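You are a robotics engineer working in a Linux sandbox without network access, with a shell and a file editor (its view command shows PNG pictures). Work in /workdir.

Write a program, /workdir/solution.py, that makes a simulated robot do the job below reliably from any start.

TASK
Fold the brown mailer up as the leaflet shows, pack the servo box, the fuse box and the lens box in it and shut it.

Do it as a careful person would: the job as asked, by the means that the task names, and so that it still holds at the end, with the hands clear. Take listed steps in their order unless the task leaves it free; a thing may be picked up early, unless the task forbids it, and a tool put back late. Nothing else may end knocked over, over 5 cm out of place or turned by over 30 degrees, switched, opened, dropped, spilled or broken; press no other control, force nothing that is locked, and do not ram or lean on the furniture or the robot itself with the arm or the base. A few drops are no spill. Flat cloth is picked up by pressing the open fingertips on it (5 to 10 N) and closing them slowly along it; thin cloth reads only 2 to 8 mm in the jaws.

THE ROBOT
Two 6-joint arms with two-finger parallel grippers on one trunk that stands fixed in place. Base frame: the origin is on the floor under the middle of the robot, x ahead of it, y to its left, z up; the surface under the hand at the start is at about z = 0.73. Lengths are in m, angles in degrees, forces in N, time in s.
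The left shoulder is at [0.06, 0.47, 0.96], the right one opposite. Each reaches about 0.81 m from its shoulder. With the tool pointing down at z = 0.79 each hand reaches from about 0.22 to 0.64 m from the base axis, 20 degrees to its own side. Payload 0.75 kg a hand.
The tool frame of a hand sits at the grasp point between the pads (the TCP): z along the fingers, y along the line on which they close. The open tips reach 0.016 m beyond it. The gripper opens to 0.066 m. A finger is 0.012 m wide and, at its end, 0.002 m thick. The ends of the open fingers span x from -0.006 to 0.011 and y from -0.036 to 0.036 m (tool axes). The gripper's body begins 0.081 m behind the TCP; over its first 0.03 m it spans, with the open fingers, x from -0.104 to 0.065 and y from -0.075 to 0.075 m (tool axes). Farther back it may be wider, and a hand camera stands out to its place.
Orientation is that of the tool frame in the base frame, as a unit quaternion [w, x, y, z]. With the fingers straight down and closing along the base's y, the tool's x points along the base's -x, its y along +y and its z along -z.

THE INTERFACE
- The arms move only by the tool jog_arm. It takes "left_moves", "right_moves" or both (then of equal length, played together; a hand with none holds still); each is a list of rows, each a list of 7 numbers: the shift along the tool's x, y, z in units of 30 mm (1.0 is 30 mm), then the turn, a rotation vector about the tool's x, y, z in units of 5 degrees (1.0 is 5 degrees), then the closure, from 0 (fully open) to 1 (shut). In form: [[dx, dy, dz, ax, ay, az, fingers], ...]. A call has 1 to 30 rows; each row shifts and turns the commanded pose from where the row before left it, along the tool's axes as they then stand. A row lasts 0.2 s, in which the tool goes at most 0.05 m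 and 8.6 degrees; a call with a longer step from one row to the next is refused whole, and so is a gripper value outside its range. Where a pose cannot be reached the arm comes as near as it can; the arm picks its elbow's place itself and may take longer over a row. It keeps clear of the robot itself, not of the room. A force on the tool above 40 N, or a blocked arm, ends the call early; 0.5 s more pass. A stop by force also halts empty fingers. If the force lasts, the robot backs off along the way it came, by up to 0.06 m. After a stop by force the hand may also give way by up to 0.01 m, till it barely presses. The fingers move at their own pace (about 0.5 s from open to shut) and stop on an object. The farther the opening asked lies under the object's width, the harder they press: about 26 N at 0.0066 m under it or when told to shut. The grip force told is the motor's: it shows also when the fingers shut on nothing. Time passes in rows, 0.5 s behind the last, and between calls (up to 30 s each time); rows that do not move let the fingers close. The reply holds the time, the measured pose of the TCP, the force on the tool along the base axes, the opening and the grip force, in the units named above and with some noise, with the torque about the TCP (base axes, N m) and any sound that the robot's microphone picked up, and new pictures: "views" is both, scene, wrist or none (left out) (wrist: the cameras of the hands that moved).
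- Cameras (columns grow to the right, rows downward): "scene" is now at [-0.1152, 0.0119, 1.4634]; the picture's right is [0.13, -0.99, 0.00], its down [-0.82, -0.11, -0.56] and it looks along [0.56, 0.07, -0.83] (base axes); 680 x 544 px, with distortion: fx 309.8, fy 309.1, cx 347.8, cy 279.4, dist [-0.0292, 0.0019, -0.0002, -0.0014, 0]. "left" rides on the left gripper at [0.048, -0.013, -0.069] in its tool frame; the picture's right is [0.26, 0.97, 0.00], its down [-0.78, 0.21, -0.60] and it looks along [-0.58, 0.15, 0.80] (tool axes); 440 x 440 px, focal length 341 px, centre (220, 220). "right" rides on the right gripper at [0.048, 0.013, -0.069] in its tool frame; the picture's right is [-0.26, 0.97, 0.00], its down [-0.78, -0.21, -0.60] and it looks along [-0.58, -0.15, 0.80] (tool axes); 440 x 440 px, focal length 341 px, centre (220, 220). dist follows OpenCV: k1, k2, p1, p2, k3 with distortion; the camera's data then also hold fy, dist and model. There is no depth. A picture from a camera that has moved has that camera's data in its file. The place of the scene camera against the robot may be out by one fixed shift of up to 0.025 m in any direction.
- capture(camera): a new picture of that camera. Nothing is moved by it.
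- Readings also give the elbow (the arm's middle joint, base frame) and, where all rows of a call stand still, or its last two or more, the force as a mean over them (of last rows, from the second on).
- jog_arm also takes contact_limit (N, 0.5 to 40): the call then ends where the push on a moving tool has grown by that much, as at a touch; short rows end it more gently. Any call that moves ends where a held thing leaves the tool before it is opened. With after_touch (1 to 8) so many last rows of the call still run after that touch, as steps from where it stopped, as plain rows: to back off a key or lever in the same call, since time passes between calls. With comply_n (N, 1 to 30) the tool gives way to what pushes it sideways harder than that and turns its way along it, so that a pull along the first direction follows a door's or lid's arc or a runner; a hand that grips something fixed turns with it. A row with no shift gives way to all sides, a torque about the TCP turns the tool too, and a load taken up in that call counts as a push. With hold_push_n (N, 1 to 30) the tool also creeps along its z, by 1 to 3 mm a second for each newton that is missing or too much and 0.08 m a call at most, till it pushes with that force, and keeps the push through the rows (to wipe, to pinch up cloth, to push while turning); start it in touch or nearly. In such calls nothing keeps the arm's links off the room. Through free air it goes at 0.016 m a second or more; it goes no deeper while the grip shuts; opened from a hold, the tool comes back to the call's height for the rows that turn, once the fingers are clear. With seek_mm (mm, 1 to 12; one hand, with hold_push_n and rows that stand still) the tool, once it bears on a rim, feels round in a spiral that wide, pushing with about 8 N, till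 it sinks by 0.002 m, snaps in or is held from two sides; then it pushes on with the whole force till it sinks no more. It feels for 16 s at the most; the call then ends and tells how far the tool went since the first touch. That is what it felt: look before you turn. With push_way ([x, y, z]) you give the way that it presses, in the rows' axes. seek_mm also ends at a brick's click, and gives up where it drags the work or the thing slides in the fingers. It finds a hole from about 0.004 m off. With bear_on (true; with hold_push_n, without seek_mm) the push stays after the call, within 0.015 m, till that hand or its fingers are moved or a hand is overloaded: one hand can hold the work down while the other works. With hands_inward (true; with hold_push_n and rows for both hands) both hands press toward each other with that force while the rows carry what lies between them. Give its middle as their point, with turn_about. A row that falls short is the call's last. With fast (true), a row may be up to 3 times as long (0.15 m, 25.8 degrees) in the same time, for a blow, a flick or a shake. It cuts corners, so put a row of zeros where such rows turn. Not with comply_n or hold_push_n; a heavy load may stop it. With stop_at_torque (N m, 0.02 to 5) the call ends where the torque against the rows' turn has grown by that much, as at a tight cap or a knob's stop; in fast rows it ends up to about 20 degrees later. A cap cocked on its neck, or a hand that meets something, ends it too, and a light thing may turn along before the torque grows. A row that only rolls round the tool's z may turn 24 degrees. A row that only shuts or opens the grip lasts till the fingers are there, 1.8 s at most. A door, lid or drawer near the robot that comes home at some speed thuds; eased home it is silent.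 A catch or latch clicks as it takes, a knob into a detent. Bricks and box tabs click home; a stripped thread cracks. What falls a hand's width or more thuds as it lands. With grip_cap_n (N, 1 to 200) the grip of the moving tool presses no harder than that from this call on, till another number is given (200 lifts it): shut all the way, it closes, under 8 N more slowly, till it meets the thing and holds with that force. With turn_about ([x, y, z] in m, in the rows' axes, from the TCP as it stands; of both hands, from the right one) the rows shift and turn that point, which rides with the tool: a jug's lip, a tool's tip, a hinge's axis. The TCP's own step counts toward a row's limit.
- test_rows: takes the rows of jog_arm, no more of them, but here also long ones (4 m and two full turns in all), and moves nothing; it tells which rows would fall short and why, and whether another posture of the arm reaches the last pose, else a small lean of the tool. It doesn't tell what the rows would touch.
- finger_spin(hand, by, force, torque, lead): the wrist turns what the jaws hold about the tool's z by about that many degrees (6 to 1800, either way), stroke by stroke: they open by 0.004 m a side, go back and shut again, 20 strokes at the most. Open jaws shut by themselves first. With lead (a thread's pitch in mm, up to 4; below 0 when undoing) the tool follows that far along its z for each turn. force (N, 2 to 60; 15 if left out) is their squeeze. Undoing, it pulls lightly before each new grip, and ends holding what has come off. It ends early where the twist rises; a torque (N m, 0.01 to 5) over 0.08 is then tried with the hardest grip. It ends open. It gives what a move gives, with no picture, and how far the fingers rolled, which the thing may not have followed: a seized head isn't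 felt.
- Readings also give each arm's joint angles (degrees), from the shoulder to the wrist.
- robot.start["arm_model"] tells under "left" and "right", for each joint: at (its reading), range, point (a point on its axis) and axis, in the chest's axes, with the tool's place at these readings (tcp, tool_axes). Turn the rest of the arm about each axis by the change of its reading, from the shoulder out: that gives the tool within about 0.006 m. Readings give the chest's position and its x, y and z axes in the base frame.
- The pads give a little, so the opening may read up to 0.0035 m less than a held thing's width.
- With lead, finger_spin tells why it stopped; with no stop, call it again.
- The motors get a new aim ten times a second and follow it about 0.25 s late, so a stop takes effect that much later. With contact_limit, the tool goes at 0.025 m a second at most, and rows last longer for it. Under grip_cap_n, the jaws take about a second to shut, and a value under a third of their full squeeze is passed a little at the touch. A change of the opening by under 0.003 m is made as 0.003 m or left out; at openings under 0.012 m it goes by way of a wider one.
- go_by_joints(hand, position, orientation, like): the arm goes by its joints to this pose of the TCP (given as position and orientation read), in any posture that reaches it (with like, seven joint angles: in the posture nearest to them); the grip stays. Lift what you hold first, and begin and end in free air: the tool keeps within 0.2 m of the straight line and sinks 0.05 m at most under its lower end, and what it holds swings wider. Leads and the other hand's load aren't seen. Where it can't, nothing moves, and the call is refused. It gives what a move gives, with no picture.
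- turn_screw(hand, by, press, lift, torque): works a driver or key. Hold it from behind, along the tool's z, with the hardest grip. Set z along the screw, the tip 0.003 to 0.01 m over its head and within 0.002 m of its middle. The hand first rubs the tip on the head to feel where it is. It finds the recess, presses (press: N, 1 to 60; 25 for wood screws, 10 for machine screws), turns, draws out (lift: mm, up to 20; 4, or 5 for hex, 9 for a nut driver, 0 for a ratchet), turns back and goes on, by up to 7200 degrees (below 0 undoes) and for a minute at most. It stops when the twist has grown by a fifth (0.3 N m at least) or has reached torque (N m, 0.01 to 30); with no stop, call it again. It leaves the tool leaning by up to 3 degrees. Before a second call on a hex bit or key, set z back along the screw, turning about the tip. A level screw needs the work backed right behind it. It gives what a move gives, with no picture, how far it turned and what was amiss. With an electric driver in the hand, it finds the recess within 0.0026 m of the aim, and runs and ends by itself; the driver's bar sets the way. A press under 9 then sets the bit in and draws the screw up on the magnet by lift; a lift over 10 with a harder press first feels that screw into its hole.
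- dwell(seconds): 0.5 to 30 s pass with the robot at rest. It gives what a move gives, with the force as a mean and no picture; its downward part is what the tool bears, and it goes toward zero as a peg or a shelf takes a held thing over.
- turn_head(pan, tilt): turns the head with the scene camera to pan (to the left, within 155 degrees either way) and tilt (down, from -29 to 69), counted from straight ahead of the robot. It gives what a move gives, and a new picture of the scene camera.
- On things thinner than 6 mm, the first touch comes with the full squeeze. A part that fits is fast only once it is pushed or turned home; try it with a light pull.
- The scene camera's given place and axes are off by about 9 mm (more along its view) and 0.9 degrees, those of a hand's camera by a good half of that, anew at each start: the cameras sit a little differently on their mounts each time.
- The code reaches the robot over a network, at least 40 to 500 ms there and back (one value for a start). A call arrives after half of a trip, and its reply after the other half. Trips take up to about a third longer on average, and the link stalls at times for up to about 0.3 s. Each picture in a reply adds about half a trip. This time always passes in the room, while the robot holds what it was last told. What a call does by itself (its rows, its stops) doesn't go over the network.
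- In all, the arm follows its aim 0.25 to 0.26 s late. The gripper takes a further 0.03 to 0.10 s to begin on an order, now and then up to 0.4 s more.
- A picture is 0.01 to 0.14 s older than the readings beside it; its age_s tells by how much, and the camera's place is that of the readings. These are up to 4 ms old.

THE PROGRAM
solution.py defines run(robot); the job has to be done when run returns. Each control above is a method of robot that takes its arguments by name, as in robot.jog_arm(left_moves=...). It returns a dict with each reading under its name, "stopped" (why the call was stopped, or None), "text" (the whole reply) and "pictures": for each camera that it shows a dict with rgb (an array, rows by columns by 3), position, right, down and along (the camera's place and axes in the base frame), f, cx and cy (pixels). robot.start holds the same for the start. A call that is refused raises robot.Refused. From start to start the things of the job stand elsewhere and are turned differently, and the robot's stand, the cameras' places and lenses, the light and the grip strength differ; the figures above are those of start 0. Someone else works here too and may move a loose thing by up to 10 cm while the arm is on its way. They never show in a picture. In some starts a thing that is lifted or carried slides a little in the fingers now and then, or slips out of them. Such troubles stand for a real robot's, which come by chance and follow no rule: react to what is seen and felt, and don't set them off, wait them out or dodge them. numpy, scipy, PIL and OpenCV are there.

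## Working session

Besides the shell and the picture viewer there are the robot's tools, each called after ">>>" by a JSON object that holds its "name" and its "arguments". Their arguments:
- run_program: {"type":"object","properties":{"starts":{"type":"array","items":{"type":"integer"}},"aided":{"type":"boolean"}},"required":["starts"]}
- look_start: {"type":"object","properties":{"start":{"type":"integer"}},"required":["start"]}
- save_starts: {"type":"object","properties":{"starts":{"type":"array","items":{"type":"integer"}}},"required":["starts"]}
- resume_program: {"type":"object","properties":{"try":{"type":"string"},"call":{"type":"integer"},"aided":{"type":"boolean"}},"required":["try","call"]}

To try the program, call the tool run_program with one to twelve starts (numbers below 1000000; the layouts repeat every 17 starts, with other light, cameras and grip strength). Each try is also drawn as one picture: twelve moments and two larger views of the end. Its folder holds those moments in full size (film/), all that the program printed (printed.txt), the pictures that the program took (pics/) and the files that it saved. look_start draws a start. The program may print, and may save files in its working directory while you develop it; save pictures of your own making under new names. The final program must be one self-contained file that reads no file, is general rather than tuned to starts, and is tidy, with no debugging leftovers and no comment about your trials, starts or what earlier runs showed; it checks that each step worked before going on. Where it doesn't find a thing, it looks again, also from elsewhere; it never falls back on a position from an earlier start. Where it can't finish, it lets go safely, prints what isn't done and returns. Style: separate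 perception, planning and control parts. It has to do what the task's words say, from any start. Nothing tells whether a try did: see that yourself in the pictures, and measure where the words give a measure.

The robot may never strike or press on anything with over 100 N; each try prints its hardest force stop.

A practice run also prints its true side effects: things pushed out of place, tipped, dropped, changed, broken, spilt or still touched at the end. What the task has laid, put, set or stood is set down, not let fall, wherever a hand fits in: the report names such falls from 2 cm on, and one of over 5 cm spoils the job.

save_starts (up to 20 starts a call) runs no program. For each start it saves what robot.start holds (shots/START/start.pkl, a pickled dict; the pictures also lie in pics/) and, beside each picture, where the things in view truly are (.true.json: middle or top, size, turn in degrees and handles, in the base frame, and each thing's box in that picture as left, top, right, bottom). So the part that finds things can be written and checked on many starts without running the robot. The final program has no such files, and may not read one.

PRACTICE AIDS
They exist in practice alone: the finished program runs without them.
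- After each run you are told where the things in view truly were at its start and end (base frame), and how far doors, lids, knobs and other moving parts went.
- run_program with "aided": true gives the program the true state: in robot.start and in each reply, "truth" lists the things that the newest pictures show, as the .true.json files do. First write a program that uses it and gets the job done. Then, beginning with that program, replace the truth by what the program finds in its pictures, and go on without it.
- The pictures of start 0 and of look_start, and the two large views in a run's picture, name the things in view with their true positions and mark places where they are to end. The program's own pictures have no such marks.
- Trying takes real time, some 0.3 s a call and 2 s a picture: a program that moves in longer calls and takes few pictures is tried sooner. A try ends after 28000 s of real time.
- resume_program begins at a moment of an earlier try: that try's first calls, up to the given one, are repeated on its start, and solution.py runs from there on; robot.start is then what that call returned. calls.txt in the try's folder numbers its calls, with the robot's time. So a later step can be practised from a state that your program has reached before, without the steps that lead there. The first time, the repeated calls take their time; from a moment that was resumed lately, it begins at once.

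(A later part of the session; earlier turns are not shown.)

```bash
cd /workdir; cat src/k_control.py src/m_skills.py
```

```text
# ----------------------------------------------------------------------------
# Control
# ----------------------------------------------------------------------------

SAG_PER_METRE = np.radians([0, 2.65, 1.3, 5.5, 5.5, 0])
UNLOADED_PLAY = np.radians([0.3, 0.22, 0.29, 0.22, 0.13, 0.34])
JOINT_STIFFNESS = vec(55, 265, 227, 37, 37, 10)


def blend(a, b, share):
    swing = from_rotvec(share * to_rotvec(a.axes.T @ b.axes))
    return Pose(a.position + share * (b.position - a.position), a.axes @ swing, b.grip)


def steps_between(a, b, step, step_angle):
    angle = np.degrees(np.linalg.norm(to_rotvec(a.axes.T @ b.axes)))
    return max(1, int(np.ceil(max(np.linalg.norm(b.position - a.position) / step, angle / step_angle) - 1e-6)))


def subdivide(paths, step, step_angle):
    """The paths of one or two hands, cut together into short steps; their first poses are left out."""
    length = max(len(path) for path in paths.values())
    paths = {hand: path + path[-1:] * (length - len(path)) for hand, path in paths.items()}
    fine = {hand: [] for hand in paths}
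    for k in range(1, length):
        count = max(steps_between(path[k - 1], path[k], step, step_angle) for path in paths.values())
        for hand, path in paths.items():
            fine[hand] += [blend(path[k - 1], path[k], (i + 1) / count) for i in range(count)]
    return fine


def jog_row(a, b):
    shift = a.axes.T @ (b.position - a.position) / 0.03
    swing = np.degrees(to_rotvec(a.axes.T @ b.axes)) / 5
    return [float(value) for value in (*shift, *swing, b.grip)]


class Arm:
    """What an arm was last told: the true pose wanted, and the command that makes up for its errors.

    `push` is the force that the hand is to exert at `pusher`, a point in the tool's frame.
    """

    def __init__(self, hand, goal, command, joints):
        self.hand, self.goal, self.command, self.joints = hand, goal, command, joints
        self.slack, self.push, self.pusher = np.zeros(6), np.zeros(3), TIP
        self.carrying = False

    def command_for(self, pose, belief):
        zeros, foot = belief.x[ZEROS[self.hand]], belief.x[FOOT[self.hand]]
        true = inverse_kinematics(self.hand, pose.position - foot, pose.axes, self.joints + zeros)
        if true is None:
            raise Failure(f"the {self.hand} arm cannot reach {np.round(pose.position, 3)}")
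        tool, axes, pivots, directions = chain(self.hand, true)
        sag = SAG_PER_METRE * (directions * np.cross(tool - 0.12 * axes[:, 2] - pivots, -Z)).sum(1)
        torques = (directions * np.cross(tool + axes @ self.pusher - pivots, self.push)).sum(1)
        joints = true - zeros + torques / JOINT_STIFFNESS
        play = UNLOADED_PLAY + 0.42 * np.abs(sag)
        self.slack = np.clip(self.slack + 6 * (joints - self.joints), -play, play)
        self.joints, self.goal = joints, pose
        return Pose(*chain(self.hand, joints + self.slack - sag)[:2], pose.grip)


class Rig:
    """Moves the hands in true coordinates, with the calibration held in the belief."""

    def __init__(self, robot):
        self.robot, self.reply, self.belief, self.arms = robot, robot.start, Belief(), {}
        self.clicks = 0
        for hand in SIDE:
            self.resync(hand, 0.0)

    def call(self, name, **arguments):
        try:
            reply = getattr(self.robot, name)(**arguments)
        except self.robot.Refused as refusal:
            raise Failure(f"{name} was refused ({refusal})") from refusal
        self.clicks += str(reply.get("heard")).count("click")
        self.reply = {**self.reply, "pictures": {}, "heard": None, **reply}
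        return self.reply

    def resync(self, hand, grip, command=None):
        """Takes the arm's command to be its measured pose, as it is after a stop."""
        command = command or Pose(*read_pose(self.reply, hand), grip)
        self.arms[hand] = Arm(hand, self.pose(hand, grip), command, read_joints(self.reply, hand))

    def pose(self, hand, grip=None):
        tool = self.belief.arm(hand, read_joints(self.reply, hand))[:2]
        return Pose(*tool, self.arms[hand].goal.grip if grip is None else grip)

    def goal(self, hand):
        return self.arms[hand].goal

    def opening(self, hand):
        return self.reply[hand + "_gripper_width"]

    def tip(self, hand, finger=0):
        position, axes, _ = self.pose(hand)
        return position + axes @ (TIP + Y * finger * self.opening(hand) / 2)

    def force(self, hand):
        return vec(*self.reply[hand + "_contact_force"])

    def lag(self, hand):
        return self.pose(hand).position - self.goal(hand).position

    def jump(self, hand, pose):
        """Goes by the joints to a pose in free air; the command is then known exactly."""
        self.command_by_joints(hand, pose)
        self.resync(hand, self.goal(hand).grip, self.arms[hand].command)

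    def command_by_joints(self, hand, pose):
        x, y, z, w = Rotation.from_matrix(pose.axes).as_quat()
        self.call("go_by_joints", hand=hand, position=[float(c) for c in pose.position],
                  orientation=[float(c) for c in (w, x, y, z)])
        self.arms[hand].command = pose._replace(grip=self.arms[hand].command.grip)

    def move(self, paths, step=0.03, step_angle=6.5, hold=0, **options):
        """Moves one or both hands along straight lines through poses."""
        wanted = subdivide({h: [self.goal(h)] + list(path) for h, path in paths.items()}, step, step_angle)
        commands = {h: [self.arms[h].command_for(p, self.belief) for p in path]
                    for h, path in wanted.items()}
        self.follow({h: path + path[-1:] * hold for h, path in commands.items()}, options)

    def follow(self, commands, options):
        while any(commands.values()):
            commands = subdivide({h: [self.arms[h].command] + path for h, path in commands.items()}, 0.048, 8.4)
            played = self.play({h: path[:30] for h, path in commands.items()}, options)
            commands = {h: path[played:] for h, path in commands.items()}

    def play(self, commands, options):
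        """Sends one call's worth of commands and tells how many of them were carried out."""
        rows = {h + "_moves": [jog_row(a, b) for a, b in zip([self.arms[h].command] + path, path)]
                for h, path in commands.items()}
        reply = self.call("jog_arm", **rows, **options)
        stop = reply["stopped"] or ("out of reach" if "out of reach" in reply["text"] else "")
        row = re.search(r"stopped in row (\d+)", reply["text"])
        played = int(row.group(1)) if row else max(len(path) for path in commands.values())
        for hand, path in commands.items():
            self.arms[hand].command = path[played - 1]
        if "left the tool" in stop and not any(self.arms[hand].carrying for hand in commands):
            self.take_up_again(commands)
        elif stop:
            for hand in SIDE:
                self.resync(hand, self.arms[hand].command.grip)
            raise Failure(f"a move was cut short ({stop})")
        return played

    def take_up_again(self, moving):
        """Restores the commands that a harmless stop has reset to where the hands then were."""
        wanted = {hand: arm.command for hand, arm in self.arms.items()}
        for hand, arm in self.arms.items():
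            arm.command = Pose(*read_pose(self.reply, hand), wanted[hand].grip)
            if hand not in moving:
                self.follow({hand: [wanted[hand]]}, {})
        for hand in moving:
            self.command_by_joints(hand, wanted[hand])

    def go(self, hand, *poses, **options):
        self.move({hand: poses}, **options)

    def shift(self, hand, by, **options):
        self.go(hand, shifted(self.goal(hand), by), **options)

    def grip(self, hand, grip, hold=2, **options):
        self.go(hand, self.goal(hand)._replace(grip=grip), hold=hold, **options)

    def land(self, hand, pose, step=0.004, **options):
        """Goes slowly to a nearby pose, making up for how far the hand now is beside its goal."""
        self.go(hand, shifted(pose, -self.lag(hand) * (1, 1, 0)), step=step, **options)

    def back_out(self, hand, distance, **options):
        self.shift(hand, -distance * self.goal(hand).axes[:, 2], **options)

    def exert(self, hand, force, finger=0, at=TIP):
        """Sets the force that a point of a finger is to exert in the moves that follow."""
        self.arms[hand].push = np.zeros(3) + force
        self.arms[hand].pusher = at + Y * finger * self.opening(hand) / 2

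    def press(self, hand, force, finger=0):
        """Makes a hand push down with a force where it stands; 0 lets go."""
        start = self.arms[hand].push
        for share in (0.4, 1.0) if force else (1.0,):
            self.exert(hand, start + share * (-Z * force - start), finger)
            self.go(hand, self.goal(hand))

    def pressing(self, hand):
        return self.arms[hand].push.any()

    def wait(self, seconds):
        self.call("dwell", seconds=seconds)

    def view(self, camera):
        return View(camera, self.call("capture", camera=camera))


FREE_GRIP = {"grip_cap_n": 200}


class Skills:
    """Looking, travelling and holding: what all steps of the job are made of."""

    def __init__(self, robot):
        self.rig = Rig(robot)
        self.belief = self.rig.belief
        self.bay, self.boxes, self.last_views = None, {}, {}

    def view(self, camera):
        self.last_views[camera] = self.rig.view(camera)
        return self.last_views[camera]

    def look(self, *hands, slip=0.7 * MM):
        """Updates the belief from the scene camera and some hands' cameras; the mailer may have moved by `slip`."""
        self.belief.unsettle(slip, 0.7)
        self.belief.adopt(updated(self.belief, [self.view(camera) for camera in ("scene", *hands)]))

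    def measure(self, hand, hinges, slip=3 * MM):
        """Looks at some hinges from where they are best seen, till their angles are known."""
        for _ in range(3):
            view = self.last_views[hand]
            now = view.imagined({h: read_joints(self.rig.reply, h) for h in SIDE}, {h: self.rig.opening(h) for h in SIDE})
            for pose in best_vantages(self.belief, self.obstacles(hand), now, hinges)[:4]:
                with contextlib.suppress(NoWay):
                    self.travel(hand, pose, hold=2)
                    break
            self.look(hand, slip=slip)
            if max(self.belief.spread(FOLD[name]) for name in hinges) < np.radians(3):
                return

    def obstacles(self, hand, belief=None, without=None, load=(), other_at_home=False):
        other = OTHER[hand]
        pose = home(other) if other_at_home else self.rig.pose(other)
        clouds = [box_cloud(box) for box in self.boxes.values() if box.name != without]
        clouds.append(arm_cloud(other, upright_joints(other, pose.position, pose.axes), pose.grip))
        return Obstacles(hand, (belief or self.belief).frames(), self.bay, np.vstack(clouds), load)

    def both_obstacles(self, **options):
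        """The obstacles for each hand while the other is at home."""
        return {hand: self.obstacles(hand, other_at_home=True, **options) for hand in SIDE}

    def travel(self, hand, goal, **options):
        if self.rig.pressing(hand):
            self.retire(hand)
        route = plan_route(self.obstacles(hand), self.rig.goal(hand), goal, waypoints(self.belief, hand))
        self.rig.go(hand, *route, **options)

    def approach(self, hand, plan, back=0.06):
        """Travels to just before the pose that plan() gives, looks again from there, and moves in."""
        for _ in range(3):
            pose = off_table(plan())
            self.travel(hand, above(pose, back), hold=2, **FREE_GRIP)
            self.look(hand)
            if np.linalg.norm(off_table(plan()).position - pose.position) < 0.012:
                pose = off_table(plan())
                self.rig.go(hand, above(pose, back), pose)
                return
        raise Failure("the mailer does not stay in its place")

    def retire(self, hand, back=0.06):
        """Lifts a hand off what it bears on."""
        self.rig.exert(hand, 0)
        pose = self.rig.goal(hand)
        self.rig.go(hand, shifted(pose, 8 * MM * Z), above(pose, back))

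    def go_home(self, hand):
        if np.linalg.norm(self.rig.goal(hand).position - home(hand).position) > 0.03:
            self.travel(hand, home(hand), **FREE_GRIP)

    def let_go(self):
        """Frees both hands from wherever a step has left them, and takes them home."""
        for hand in sorted(SIDE, key=self.rig.pressing):
            self.rig.exert(hand, 0)
            with contextlib.suppress(Failure):
                if self.rig.tip(hand)[2] < TABLE + 0.2:
                    self.rig.grip(hand, grip_for(self.rig.opening(hand) / MM + 10), **FREE_GRIP)
                    self.rig.back_out(hand, 0.06, step=0.012)
            with contextlib.suppress(Failure):
                self.travel(hand, home(hand), **FREE_GRIP)
            self.rig.jump(hand, home(hand))

    def ensure(self, aim, done, act, tries=3):
        """Acts till an aim is seen to be reached; after a mishap the hands let go and all is looked at anew."""
        for _ in range(tries):
            if done():
                return
            try:
                act()
            except Failure as failure:
                print(f"While trying to {aim}: {failure}.")
                self.let_go()
                self.look(slip=0.01)
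        if not done():
            raise Failure(f"could not {aim}")

    @contextlib.contextmanager
    def folding(self, outcomes):
        """Work on hinges: afterwards they are expected at the given (angle, spread), or after a mishap anywhere."""
        before = {name: self.belief.fold(name) for name in outcomes}
        try:
            yield
        except Failure:
            for name, (angle, spread) in outcomes.items():
                self.belief.expect(name, (angle + before[name]) / 2, max(spread, abs(angle - before[name]) / 3))
            raise
        for name, (angle, spread) in outcomes.items():
            self.belief.expect(name, angle, spread)

    def bear_on(self, hand, plan, force, finger=0, back=0.06):
        """Sets fingertips on the place that plan() gives and keeps pressing there."""
        if not self.rig.pressing(hand):
            self.approach(hand, lambda: shifted(plan(), 8 * MM * Z), back)
            self.rig.land(hand, plan())
            self.rig.press(hand, force, finger)

    def anchor(self, hand, hold=ANCHOR):
        self.bear_on(hand, lambda: anchor_pose(self.belief, hand, 6, hold), 20)

    def tow(self, hand, place):
        """Slides the mailer to a place under the fingers that anchor it."""
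        rig, start = self.rig, self.belief.x[POSE].copy()
        rig.press(hand, 9)
        held = shifted(rig.goal(hand), rig.lag(hand) * (1, 1, 0))
        path = [towed(held, start, step) for step in np.linspace(start, place, 7)[1:]]
        rig.exert(hand, 2.7 * unit(path[-1].position - held.position) - 9 * Z)
        rig.go(hand, *path, step=0.008, step_angle=2.5)
        for _ in range(2):
            rig.shift(hand, (path[-1].position - rig.pose(hand).position) * (1, 1, 0), step=0.004)
        rig.exert(hand, -9 * Z)
        rig.go(hand, path[-1])
        rig.press(hand, 20)
        self.belief.reset(POSE, place, (6 * MM, 6 * MM, 0.08))
        self.look(hand)

    def bend(self, hand, hinge, top, pose, panel, lever, moment):
        """Pushes a hinge over to an angle, holds it there till the crease has set, and eases off."""
        def normal(angle):
            return inner_normal(self.belief, panel, {hinge: angle})

        def short_of(angle):
            return shifted(pose(angle), -0.012 * normal(angle))

        self.approach(hand, lambda: short_of(self.belief.fold(hinge)))
        start = self.belief.fold(hinge)
        for part in np.array_split(np.linspace(start, top, 2 + int((top - start) / 7)), 2):
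            self.rig.exert(hand, normal(part[-1]) * moment / lever)
            self.rig.go(hand, *map(pose, part), step=0.012 * min(1, lever / 0.1))
        self.rig.wait(10)
        self.rig.exert(hand, 0)
        end = max(start, 0.55 * top - 15)
        self.rig.go(hand, *map(pose, np.linspace(top, end, 6)), short_of(end), step=0.015)
        self.retire(hand)


class Boxes(Skills):
    """Finding and moving the small boxes."""

    def standing_height(self, place):
        frames, point = self.belief.frames(), vec(*place[:2], TABLE + CARD)[None]
        return CARD if min(panel_gap(frames, name, point) for name in PANELS) < 2 * MM else 0.0

    def sight_box(self, hand, name, near):
        """Updates a box's place from a hand's camera; tells whether the box is near that place."""
        box = fit_box(self.belief, self.view(hand), name, near, self.standing_height(near))
        if box and box.place[1] < self.bay.left + 0.08:
            self.boxes[name] = box
            return True
        return False

    def inspect(self, name, near):
        """Looks closely at a place where a box may be."""
        target = vec(*near[:2], TABLE + BOX_HEIGHT)
        hands = sorted(SIDE, key=lambda hand: np.linalg.norm(target - SHOULDER[hand]))
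        for hand, spin in itertools.product(hands[:1 + (abs(near[1]) < 0.1)], (0, 150)):
            pose = vantage_near(self.obstacles(hand), target, 0.2, 0, -20 * (spin > 0) + 20 * (spin == 0), spin, 0.025)
            if pose is not None:
                with contextlib.suppress(NoWay):
                    self.travel(hand, pose, hold=2)
                    if self.sight_box(hand, name, target):
                        return True
        return False

    def search_views(self):
        """Views of the bay: the scene camera's with the arms out of its way, then the hands' from above."""
        for hand in SIDE:
            self.go_home(hand)
        yield self.view("scene")
        middle = (self.bay.left + self.bay.right) / 2
        for hand, x, y in itertools.product(SIDE, (0.27, 0.46), (0.22, 0.05)):
            pose = vantage_near(self.obstacles(hand), vec(x, middle + SIDE[hand] * y, TABLE), 0.32, 0, 10, 90)
            if pose is not None:
                self.go_home(OTHER[hand])
                self.travel(hand, pose, hold=2)
                yield self.view(hand)

    def find_box(self, name):
        last, tried = self.boxes.pop(name, None), []
        centre = last.place[:2] if last else vec(0.38, (self.bay.left + self.bay.right) / 2)
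        for view in self.search_views():
            spots = spot_boxes(self.belief, view, name, self.bay)
            for spot in sorted(spots, key=lambda spot: np.linalg.norm(spot - centre) + (spot[1] > self.bay.left)):
                taken = [box.place[:2] for box in self.boxes.values()]
                if all(np.linalg.norm(spot - other) > 0.015 for other in tried + taken):
                    if self.inspect(name, spot):
                        return
                    tried.append(spot)
        raise Failure(f"the {name} box is not to be seen")

    def box(self, name):
        if name not in self.boxes:
            self.find_box(name)
        return self.boxes[name]

    def check_boxes(self, names):
        """Finds those of some boxes again that the scene camera does not show where they were."""
        view = self.view("scene")
        for name in names:
            box = self.boxes.get(name)
            spots = spot_boxes(self.belief, view, name, self.bay)
            if box is None or not (any(np.linalg.norm(spot - box.place[:2]) < 0.015 for spot in spots)
                                   or self.inspect(name, box.place)):
                self.find_box(name)

    def grasps(self, name):
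        """The grasps for a box; for one at the bay's border they may reach over it."""
        box = self.box(name)
        grasps = rated_grasps(box, self.both_obstacles(without=name))
        if not grasps:
            self.bay.clearings.append(box.place)
        return grasps or rated_grasps(box, self.both_obstacles(without=name))

    def holds(self, hand, width):
        return width - 4.5 * MM < self.rig.opening(hand) < width + 2 * MM

    def pick(self, name, grasp):
        """Grips a box, if it is still where the grasp was planned; tells whether it does."""
        rig, hand, planned = self.rig, grasp.hand, self.boxes[name]
        self.go_home(OTHER[hand])
        self.travel(hand, shifted(grasp_pose(planned, grasp), HOVER * Z), hold=2, **FREE_GRIP)
        if not self.sight_box(hand, name, planned.place):
            self.find_box(name)
            return False
        turned = wrap(self.boxes[name].yaw - planned.yaw, 180)
        box = self.boxes[name] = self.boxes[name]._replace(yaw=planned.yaw + turned)
        if abs(turned) > 8 or np.linalg.norm(box.place - planned.place) > 8 * MM:
            return False
        pose = grasp_pose(box, grasp)
        rig.go(hand, shifted(pose, 0.025 * Z), hold=1)
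        rig.land(hand, pose, step=0.006, hold=1)
        if rig.lag(hand)[2] < 4 * MM:
            rig.grip(hand, 1.0, hold=4, grip_cap_n=15)
            if self.holds(hand, grasp_width(box, grasp)):
                return True
            rig.grip(hand, pose.grip, **FREE_GRIP)
        rig.shift(hand, HOVER * Z)
        return False

    def transfer(self, name, grasp, target, inside=False):
        """Carries a box, low over the table, to a target and sees where it has come to stand."""
        if not self.pick(name, grasp):
            return
        rig, hand, box = self.rig, grasp.hand, self.boxes[name]
        held = grasp_pose(box, grasp)
        obstacles = self.obstacles(hand, without=name, load=(box_cloud(box) - held.position) @ held.axes)
        over, down = (pose._replace(grip=1.0) for pose in (way_in(target, grasp, inside), grasp_pose(target, grasp)))
        stops = [shifted(held, 0.025 * Z)._replace(grip=1.0), over]
        beside = shifted(down, self.belief.point(-20, SIDE[hand] * 160, 28) - target.place)
        if inside and obstacles.room_at(beside) > CLEARANCE:
            stops.insert(1, beside)
        try:
            route = [pose for a, b in zip(stops, stops[1:])
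                     for pose in plan_route(obstacles, a, b, waypoints(self.belief, hand))]
            rig.arms[hand].carrying = True
            rig.go(hand, stops[0], step=0.012)
            rig.go(hand, *route, hold=2)
            if not self.holds(hand, grasp_width(box, grasp)):
                raise Failure(f"the {name} box has slipped out")
            down = shifted(down, -rig.lag(hand) * (1, 1, 0))
            rig.go(hand, shifted(down, 6 * MM * Z), step=0.015)
            rig.go(hand, down, step=0.003, hold=1)
        except Failure:
            del self.boxes[name]
            raise
        finally:
            rig.arms[hand].carrying = False
        self.boxes[name] = target
        rig.grip(hand, grasp_pose(target, grasp, 5).grip, **FREE_GRIP)
        rig.go(hand, shifted(way_in(target, grasp, inside), 0 * Z if inside else 0.04 * Z), step=0.02, hold=2)
        if not (self.sight_box(hand, name, target.place) or self.inspect(name, target.place)):
            self.find_box(name)

    def park(self, names, zones, later=None):
        """Moves one of some boxes out of some zones, if it may be to where it is no hindrance later and easy to pack."""
        packing = supposed(self.belief, work_places(self.bay)[1], OPEN_BOX) if later else self.belief
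        for name in names:
            plan = parking_plan(self.box(name), self.grasps(name), self.bay, self.both_obstacles(without=name), zones, later,
                                slot(packing, name), self.both_obstacles(belief=packing, without=name))
            if plan:
                return self.transfer(name, *plan)
        raise NoWay(f"no free place for the {' or '.join(names)} box")

    def make_room(self, needed, later):
        """Clears the outlines `needed` of boxes, and as far as there is room also those needed `later`."""
        def standing_in(zones):
            return [name for name in BOX_SIZE if zones.gap(self.box(name)) < 2 * MM]

        needed, later = Zones(needed), Zones(later)
        self.check_boxes(BOX_SIZE)
        self.ensure("move the boxes out of the way", lambda: not standing_in(needed),
                    lambda: self.park(standing_in(needed), needed, later), tries=8)
```

```bash
cd /workdir; cat src/n_job.py
```

```text
# ----------------------------------------------------------------------------
# The job, step by step
# ----------------------------------------------------------------------------

class Job(Boxes):

    @property
    def lead(self):
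        return lead_hand(self.bay)

    @property
    def helper(self):
        return OTHER[self.lead]

    def steps(self):
        return [("find the mailer and calibrate the arms", self.get_bearings),
                ("lay the blank out within reach", self.lay_out),
                ("lift the edges of the side walls", self.lift_side_edges),
                ("raise the back wall", self.raise_back),
                ("raise the front wall", self.raise_front),
                ("turn the ears in", self.turn_ears),
                ("fold and lock the side walls", self.fold_sides),
                ("pack the boxes", self.pack_boxes),
                ("bend the tuck and the wings", self.bend_flaps),
                ("shut the lid", self.shut_lid)]

    def reach_fold(self, hinge, least, act):
        self.ensure(f"fold the {hinge} part", lambda: self.belief.fold(hinge) >= least, act)

    def get_bearings(self):
        for hand in SIDE:
            self.rig.jump(hand, home(hand))
        for head in (None, (0, 56), (12, 62), (-12, 50)):
            if head:
                self.rig.call("turn_head", pan=head[0], tilt=head[1])
            view = self.view("scene")
            fit = search_mailer(self.belief, view)
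            self.bay = survey_bay(fit.belief, view) if trusted(fit) and fit.score > 40 else None
            if self.bay:
                break
        else:
            raise Failure("the mailer and its bay are not to be seen")
        self.belief.adopt(fit.belief)
        self.ensure("calibrate the arms", lambda: all(self.belief.spread(ZEROS[hand])[3:].max() < 0.012 for hand in SIDE),
                    lambda: self.calibrate(CALIBRATION_VIEWS))
        self.bay = survey_bay(self.belief, self.view("scene")) or self.bay

    def calibrate(self, views):
        """Learns the arms' and cameras' errors by looking at the flat blank in many attitudes."""
        for hand in SIDE:
            for *angles, (u, v), distance in views:
                pose = vantage_near(self.obstacles(hand), self.belief.point(u, SIDE[hand] * v, 0), distance, *angles)
                if pose is not None:
                    with contextlib.suppress(NoWay):
                        self.travel(hand, pose, hold=2)
                        self.look(hand, slip=0)
            self.go_home(hand)

    def lay_out(self):
        flat, upright = work_places(self.bay)

        def make_room():
            self.make_room(swept_room(self.belief, flat) + work_room(self.bay, flat, FLAT_WORK_ROOM),
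                           work_room(self.bay, upright, UPRIGHT_WORK_ROOM))

        def tow():
            make_room()
            for hand in SIDE:
                self.go_home(hand)
            hand, hold, place = tow_plan(self.belief, self.both_obstacles(), flat)
            self.anchor(hand, hold)
            self.tow(hand, place)
            self.go_home(hand)
            self.look()

        self.ensure("tow the blank", lambda: lies_at(self.belief, flat, 6 * MM, 2.5), tow, tries=5)
        self.calibrate(WORKING_VIEWS)
        self.belief.end_calibration()
        make_room()

    def nip(self, hand, nip):
        """Spans a flat panel with the jaws and rolls the hand over the inner finger, which creases the panel up."""
        rig = self.rig

        def pose(roll, opening=FULL_OPENING):
            return nip_pose(self.belief, nip, roll, opening)

        self.approach(hand, lambda: shifted(pose(NIP_LEVEL), 8 * MM * Z))
        rig.land(hand, pose(NIP_LEVEL))
        for stroke in range(2):
            rig.press(hand, nip.push, nip.finger)
            if stroke == 0:
                rig.go(hand, pose(NIP_LEVEL, FULL_OPENING - (nip.gap + 3) * MM), hold=1)
            rig.grip(hand, 1.0, hold=3, grip_cap_n=6)
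            for roll, easing in ((4, False), (nip.roll / 2, False), (nip.roll, False), (nip.roll - 22, True)):
                rig.exert(hand, -Z * nip.push * (0.7 if easing else 1), nip.finger)
                rig.go(hand, pose(roll, rig.opening(hand))._replace(grip=1.0), step_angle=3.5,
                       grip_cap_n=6 if easing else nip.squeeze)
            rig.exert(hand, -4 * Z, nip.finger)
            level = [pose(NIP_LEVEL)] if stroke == 0 or nip.panel == "front" else []
            rig.go(hand, pose(nip.roll - 22), *level, step_angle=4, **FREE_GRIP)

    def lift_edge(self, hand, part, rest):
        nip = nip_for(hand, part)

        def act():
            self.go_home(OTHER[hand])
            with self.folding({nip.panel: (rest, 8)}):
                self.nip(hand, nip)
            self.retire(hand)
            self.measure(hand, [nip.panel])

        self.reach_fold(nip.panel, 0.6 * rest, act)

    def lift_side_edges(self):
        for hand in (self.helper, self.lead):
            self.lift_edge(hand, "inner", 20)

    def raise_back(self):
        hand, wing = self.lead, self.lead + " wing"

        def by_the_wing():
            self.lift_edge(hand, "wing", 5)
            self.anchor(self.helper)
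            with self.folding({"back": (48, 15), "lid": (1, 3), "tuck": (0, 2), wing: (15, 8)}):
                self.swing_back_up(hand)
            self.measure(hand, ["back", "lid", wing])

        def by_the_tuck():
            self.anchor(self.helper)
            with self.folding({"back": (61, 8), "lid": (1, 3), "tuck": (0, 3)}):
                self.bend(hand, "back", 136, lambda angle: back_push_pose(self.belief, hand, angle), "tuck", 0.1785, 0.22)
            self.measure(hand, ["back", "lid", "tuck"])

        self.reach_fold("back", 30, by_the_wing)
        self.reach_fold("back", 56, by_the_tuck)

    def swing_back_up(self, hand):
        """Slides a finger under a wing, grips it, and swings the lid and the back wall up by it."""
        rig = self.rig

        def hold(back, grip=1.0):
            return wing_hold_pose(self.belief, hand, back, grip)

        self.approach(hand, lambda: scoop_pose(self.belief, hand, 145))
        rig.go(hand, scoop_pose(self.belief, hand, 112), hold(0, 0.0), step=0.006)
        rig.go(hand, *(hold(0, grip) for grip in np.linspace(0.1, 0.9, 9)))
        rig.go(hand, hold(0), hold=3, grip_cap_n=14)
        for angles in (np.linspace(8, 102, 12), np.linspace(92, 60, 4)):
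            rig.go(hand, *map(hold, angles), step=0.012)
        rig.grip(hand, 0.6, **FREE_GRIP)
        rig.back_out(hand, 0.05)

    def keep_in_place(self, hand):
        """Anchors the mailer with a hand at the place where its walls are folded."""
        place = work_places(self.bay)[1]

        def tow():
            self.anchor(hand)
            self.tow(hand, place)

        self.ensure("tow the mailer", lambda: lies_at(self.belief, place, 8 * MM, 3), tow)
        self.anchor(hand)

    def raise_front(self):
        hand, nip = self.lead, nip_for(self.lead, "front")

        def act():
            self.keep_in_place(self.helper)
            with self.folding({"front": (22, 8)}):
                self.nip(hand, nip)
            self.look(hand)
            if self.belief.fold("front") > 10:
                with self.folding({"front": (60, 15)}):
                    self.curl_front(hand, nip)
            self.retire(hand)
            self.measure(hand, ["front"])

        room = work_room(self.bay, work_places(self.bay)[1], UPRIGHT_WORK_ROOM)
        self.go_home(hand)
        self.make_room(room, room)
        self.reach_fold("front", 52, act)

    def curl_front(self, hand, nip):
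        """Turns the nipped front wall right over with the outer finger, so that it stays well up."""
        rig, start, inward = self.rig, self.belief.fold("front"), self.belief.axes @ X
        finger = TIP - 0.02 * nip.finger * Y

        def pose(angle):
            return curl_pose(self.belief, nip, start, angle)

        rig.exert(hand, 0)
        rig.go(hand, shifted(pose(start), -4 * MM * inward))
        rig.exert(hand, 3 * inward, at=finger)
        rig.go(hand, pose(start), hold=1)
        for part in (np.linspace(start, 43, 4)[1:], (50, 57, 64), (72, 80, 90), (97, 104, 111), (118, 125, 132, 139)):
            force = 4 * inward if part[-1] <= 90 else 5 * inner_normal(self.belief, "front", {"front": part[-1]})
            rig.exert(hand, force, at=finger)
            rig.go(hand, *map(pose, part), step=0.005)
        rig.wait(10)
        rig.exert(hand, 0)
        rig.go(hand, *map(pose, (125, 110, 95, 80)), shifted(pose(80), -0.01 * inward), step=0.008)

    def turn_ear(self, hand, wall):
        ear = f"{hand} {wall} ear"

        def act():
            if not self.rig.pressing(OTHER[hand]):
                self.go_home(hand)
                self.keep_in_place(OTHER[hand])
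            with self.folding({ear: (90, 15), wall: (self.belief.fold(wall), 4)}):
                self.bend(hand, ear, 150, lambda angle: ear_push_pose(self.belief, hand, wall, angle), ear, 0.0353, 0.07)
            self.measure(hand, [ear, wall])

        self.reach_fold(ear, 80, act)

    def turn_ears(self):
        for hand, wall in itertools.product((self.lead, self.helper), ("back", "front")):
            self.turn_ear(hand, wall)

    def is_locked(self, hand):
        outer, top, inner = map(self.belief.fold, wall_hinges(hand))
        return abs(outer - 90) < 8 and abs(top + inner - 180) < 14

    def fold_sides(self):
        def first_wall():
            self.anchor(self.lead)
            closing = self.hold_ears(self.helper)
            self.fold_wall(self.lead, lambda: self.draw_upright(self.helper, closing))

        def second_wall():
            self.clamp(self.lead)
            if self.rig.pressing(self.helper):
                self.rig.exert(self.helper, 0)
                self.rig.shift(self.helper, self.belief.axes @ vec(0, 0.01 * SIDE[self.helper], 0.012), step=0.004)
                self.retire(self.helper)
            self.fold_wall(self.helper)

        self.ensure(f"lock the {self.lead} wall", lambda: self.is_locked(self.lead), first_wall)
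        self.ensure(f"lock the {self.helper} wall", lambda: self.is_locked(self.helper), second_wall)
        self.let_go()

    def hold_ears(self, hand):
        """Draws front and back wall most of the way up by their ears; gives the poses that draw them farther."""
        rig = self.rig
        self.approach(hand, lambda: shifted(ear_hold_pose(self.belief, hand, 0), 0.012 * Z))
        poses = [ear_hold_pose(self.belief, hand, share / 10) for share in range(9)]
        with self.folding({"front": (76, 6), "back": (76, 6)}):
            rig.land(hand, poses[0])
            rig.exert(hand, -6 * Z, at=EAR_FLANK)
            rig.go(hand, poses[0], hold=1)
            rig.go(hand, *poses[1:7], step=0.002)
            rig.exert(hand, -12 * Z, at=EAR_FLANK)
            rig.go(hand, poses[6], hold=1)
        for wall in ("front", "back"):
            self.belief.doubt(f"{hand} {wall} ear", 6)
        self.look(hand, slip=2 * MM)
        return poses[7:]

    def draw_upright(self, hand, poses):
        """Closes the hold on the ears till front and back wall stand upright."""
        walls = ("front", "back")
        for _ in range(4):
            with self.folding({wall: (max(self.belief.fold(wall), 86), 4) for wall in walls}):
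                self.rig.go(hand, *poses, step=0.002, step_angle=2, hold=2)
            self.look(*SIDE, slip=1.5 * MM)
            if all(abs(self.belief.fold(wall) - 88) < 2.2 for wall in walls):
                break
            poses = [ear_hold_correction(self.belief, self.rig.goal(hand))]

    def fold_wall(self, hand, when_upright=None):
        """Lifts a side wall, rolls it over the ears and presses its tabs home."""
        rig, s, hinges = self.rig, SIDE[hand], wall_hinges(hand)

        def pose(at):
            return wall_pose(self.belief, hand, between_keys(keys, at))

        def follow(first, last):
            for at in np.arange(first + 0.5, last + 0.1, 0.5):
                rig.exert(hand, pose(at)[1], at=TIP + 0.018 * s * Y)
                rig.go(hand, *(pose(at - less / 8)[0] for less in (3, 2, 1, 0)), step=0.008, hold=int(at > WALL_UPRIGHT))

        keys = np.array(WALL_KEYS, float)
        keys[0, 2] = self.belief.fold(hand + " inner") - 3
        self.approach(hand, lambda: shifted(pose(0)[0], 0.02 * s * self.belief.axes @ Y))
        with self.folding(dict(zip(hinges, ((90, 3), (8, 8), (34, 8))))):
            rig.go(hand, pose(0)[0], step=0.008)
            follow(0, WALL_UPRIGHT)
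        if when_upright:
            when_upright()
        else:
            self.look(hand, slip=1.5 * MM)
        standing = {name: (90, 4) for name in ("front", "back", hand + " front ear", hand + " back ear")}
        with self.folding({**standing, **{name: (90, 15) for name in hinges}}):
            follow(WALL_UPRIGHT, WALL_ROLLED)
            self.lock_wall(hand)
        self.measure(hand, hinges)

    def lock_wall(self, hand):
        """Pinches the rolled wall together and presses it down till both tabs have clicked."""
        rig, clicks = self.rig, self.rig.clicks

        def pinch(opening):
            return wall_pinch_pose(self.belief, hand, opening)

        rig.exert(hand, 2 * Z)
        rig.go(hand, pinch(28), step=0.003)
        rig.go(hand, pinch(20)._replace(grip=1.0), hold=2)
        rig.go(hand, pinch(9.4)._replace(grip=1.0), step=0.003, hold=3)
        for force in (14, 28, 8):
            rig.exert(hand, -force * Z)
            rig.go(hand, rig.goal(hand), hold=3)
        rig.grip(hand, 0.7)
        rig.exert(hand, 0)
        rig.back_out(hand, 0.07)
        if rig.clicks < clicks + 2:
            rig.go(hand, over_wall_pose(self.belief, hand, 0, 88.5, 76, 4), hold=2)
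            rig.land(hand, over_wall_pose(self.belief, hand, 0, 88.5, 64, 4))
            rig.press(hand, 22)
            rig.wait(1)
            rig.press(hand, 0)
            rig.shift(hand, 0.015 * Z)

    def clamp(self, hand):
        """Holds the mailer by a locked side wall."""
        self.approach(hand, lambda: over_wall_pose(self.belief, hand, 10, 89.7, 75, 26), back=0.01)
        self.rig.land(hand, over_wall_pose(self.belief, hand, 10, 89.7, 35, 26), step=0.015)
        self.rig.grip(hand, 1.0, hold=4)
        self.rig.press(hand, 8)

    def pack(self, name):
        def act():
            plan = best_transfer(self.grasps(name), slot(self.belief, name), self.both_obstacles(without=name), True)
            if plan:
                self.transfer(name, *plan, inside=True)
            else:
                self.park([name], Zones(swept_room(self.belief, self.belief.x[POSE])))

        self.ensure(f"pack the {name} box", lambda: is_packed(self.belief, self.box(name)), act, tries=6)

    def pack_boxes(self):
        self.look(slip=2 * MM)
        for name in SLOTS:
            self.pack(name)

    def hold_inside(self, hand):
        """Holds the mailer down by the packed box on the hand's side."""
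        def pose():
            box = self.boxes["fuse" if hand == "left" else "servo"]
            return inside_hold_pose(self.belief, hand, box.place - 9 * MM * self.belief.axes @ X)

        if not self.rig.pressing(hand):
            self.go_home(OTHER[hand])
            self.travel(hand, shifted(pose(), -0.055 * pose().axes[:, 2]))
            self.rig.go(hand, shifted(pose(), 8 * MM * Z))
            self.rig.land(hand, pose())
            self.rig.press(hand, 15)

    def leave_inside(self, hand):
        if self.rig.pressing(hand):
            self.rig.exert(hand, 0)
            self.rig.shift(hand, 5 * MM * Z)
            self.rig.back_out(hand, 0.05)

    def bend_flaps(self):
        def bend(hand, hinge, rest, move):
            def act():
                self.leave_inside(hand)
                self.hold_inside(OTHER[hand])
                with self.folding({hinge: (rest, 15), "lid": (self.belief.fold("lid"), 3)}):
                    move(hand)
                self.measure(hand, [hinge, "lid"])

            self.reach_fold(hinge, 0.82 * rest, act)

        bend(self.helper, "tuck", 60, self.bend_tuck)
        for hand in (self.helper, self.lead):
            bend(hand, hand + " wing", 103, self.bend_wing)
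        self.go_home(self.lead)
        self.leave_inside(self.helper)

    def bend_tuck(self, hand):
        rig = self.rig

        def pose(angle, grip=1.0):
            return tuck_hold_pose(self.belief, hand, angle, grip)

        self.approach(hand, lambda: pose(self.belief.fold("tuck"), 0.6))
        rig.grip(hand, 1.0, hold=4, grip_cap_n=14)
        rig.go(hand, *map(pose, np.linspace(self.belief.fold("tuck"), 105, 13)), step_angle=5)
        rig.wait(6)
        rig.go(hand, *map(pose, np.linspace(105, 68, 5)), step_angle=5)
        rig.grip(hand, 0.7, **FREE_GRIP)
        rig.back_out(hand, 0.07)

    def bend_wing(self, hand):
        """Folds a wing right over and pinches it to the lid, so that it springs back no farther than square."""
        rig, wing = self.rig, hand + " wing"

        def pose(angle):
            return wing_pose(self.belief, hand, angle)

        def normal(angle):
            return inner_normal(self.belief, wing, {wing: angle})

        self.approach(hand, lambda: shifted(pose(self.belief.fold(wing)), -0.01 * normal(self.belief.fold(wing))), 0.04)
        angles = [self.belief.fold(wing)] + [a for a in (30, 60, 90, 115, 140) if a > self.belief.fold(wing) + 5]
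        for first, last in zip(angles, angles[1:]):
            force = 3 * normal(last - 10) * ((0.3, 1, 0) if last > 120 else 1)
            rig.exert(hand, force, at=TIP + 0.025 * SIDE[hand] * Y)
            rig.go(hand, *map(pose, np.linspace(first, last, 5)[1:]), step=0.006)
        rig.exert(hand, 0)
        rig.go(hand, pose(160), pose(175)._replace(grip=1.0), hold=4, grip_cap_n=9)
        rig.wait(10)
        rig.go(hand, *map(pose, (160, 140, 120, 100, 80)), step=0.008, **FREE_GRIP)
        rig.back_out(hand, 0.04)

    def hold_wall(self, hand):
        self.bear_on(hand, lambda: wall_hold_pose(self.belief, hand), 18, -SIDE[hand])

    def shut_lid(self):
        def crease():
            self.hold_wall(self.helper)
            with self.folding({"lid": (49, 10), "tuck": (60, 8)}):
                self.crease_lid(self.lead)
            self.measure(self.lead, ["lid", "tuck"])

        def shut():
            self.reach_fold("lid", 35, crease)
            self.hold_wall(self.helper)
            with self.folding({"lid": (88, 12), "tuck": (90, 4), "left wing": (90, 4), "right wing": (90, 4)}):
                self.tuck_in(self.lead)
            self.go_home(self.helper)
            self.measure(self.lead, ["lid"])

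        self.reach_fold("lid", 86, shut)

    def crease_lid(self, hand):
        """Draws the lid forward by the root of its tuck and holds it there till its crease has set."""
        rig = self.rig

        def pose(lid, tuck):
            return crease_pose(self.belief, hand, lid, tuck)

        def short_of_tuck():
            return shifted(pose(self.belief.fold("lid"), self.belief.fold("tuck")), -8 * MM * inner_normal(self.belief, "tuck", {}))

        self.approach(hand, short_of_tuck, back=0.02)
        rig.go(hand, pose(self.belief.fold("lid"), self.belief.fold("tuck")), step=0.004)
        angles = [self.belief.fold("lid")] + [a for a in (12, 25, 40, 55, 68, 78) if a > self.belief.fold("lid") + 3]
        for first, last in zip(angles, angles[1:]):
            along, _, across = self.belief.frames({"lid": last})["lid"][0].T
            rig.exert(hand, 2.7 * across - 4 * along)
            rig.go(hand, pose((first + last) / 2, 72), pose(last, 72), step=0.008)
        rig.wait(10)
        rig.exert(hand, 0)
        rig.go(hand, pose(65, 65), pose(52, 60), pose(40, 55), step=0.008)
        self.retire(hand, 0.02)

    def tuck_in(self, hand):
        """Squeezes the tuck under the lid, steers it in behind the front wall, and presses the lid down."""
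        rig, s = self.rig, SIDE[hand]

        def angles(at):
            keys = [(self.belief.fold("lid"), self.belief.fold("tuck")), (53, 78), (54, 96), (55, 113), (62, 114), (70, 107)]
            return between_keys(keys, at)

        def pose(at):
            return straddle_pose(self.belief, hand, *angles(at))

        self.approach(hand, lambda: shifted(pose(0), 8 * MM * Z), back=0.02)
        for at in np.arange(0.5, 5.1, 0.5):
            folds = dict(zip(("lid", "tuck"), angles(at)))
            rig.exert(hand, min(3, 1 + at) * inner_normal(self.belief, "tuck", folds)
                      + np.interp(at, (0, 3, 5), (0, 1, 2.5)) * inner_normal(self.belief, "lid", folds))
            rig.go(hand, pose(at - 0.25), pose(at), step=0.005, step_angle=3)
        rig.exert(hand, -3 * Z, at=TIP + 0.025 * s * Y)
        rig.go(hand, lid_press_pose(self.belief, hand, 71, 46, -24), lid_press_pose(self.belief, hand, 72), step_angle=3)
        rig.go(hand, *(lid_press_pose(self.belief, hand, lid) for lid in (78, 84, 91)), step=0.005)
        rig.press(hand, 6, s)
        rig.wait(10)
        self.retire(hand)


def run(robot):
    job = Job(robot)
    steps = job.steps()
    try:
        while steps:
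            steps[0][1]()
            steps.pop(0)
        print("The mailer is folded, packed and shut.")
    except Failure as failure:
        print(f"Stopped: {failure}. Not done: {'; '.join(name for name, _ in steps)}.")
    with contextlib.suppress(Failure):
        job.let_go()
```

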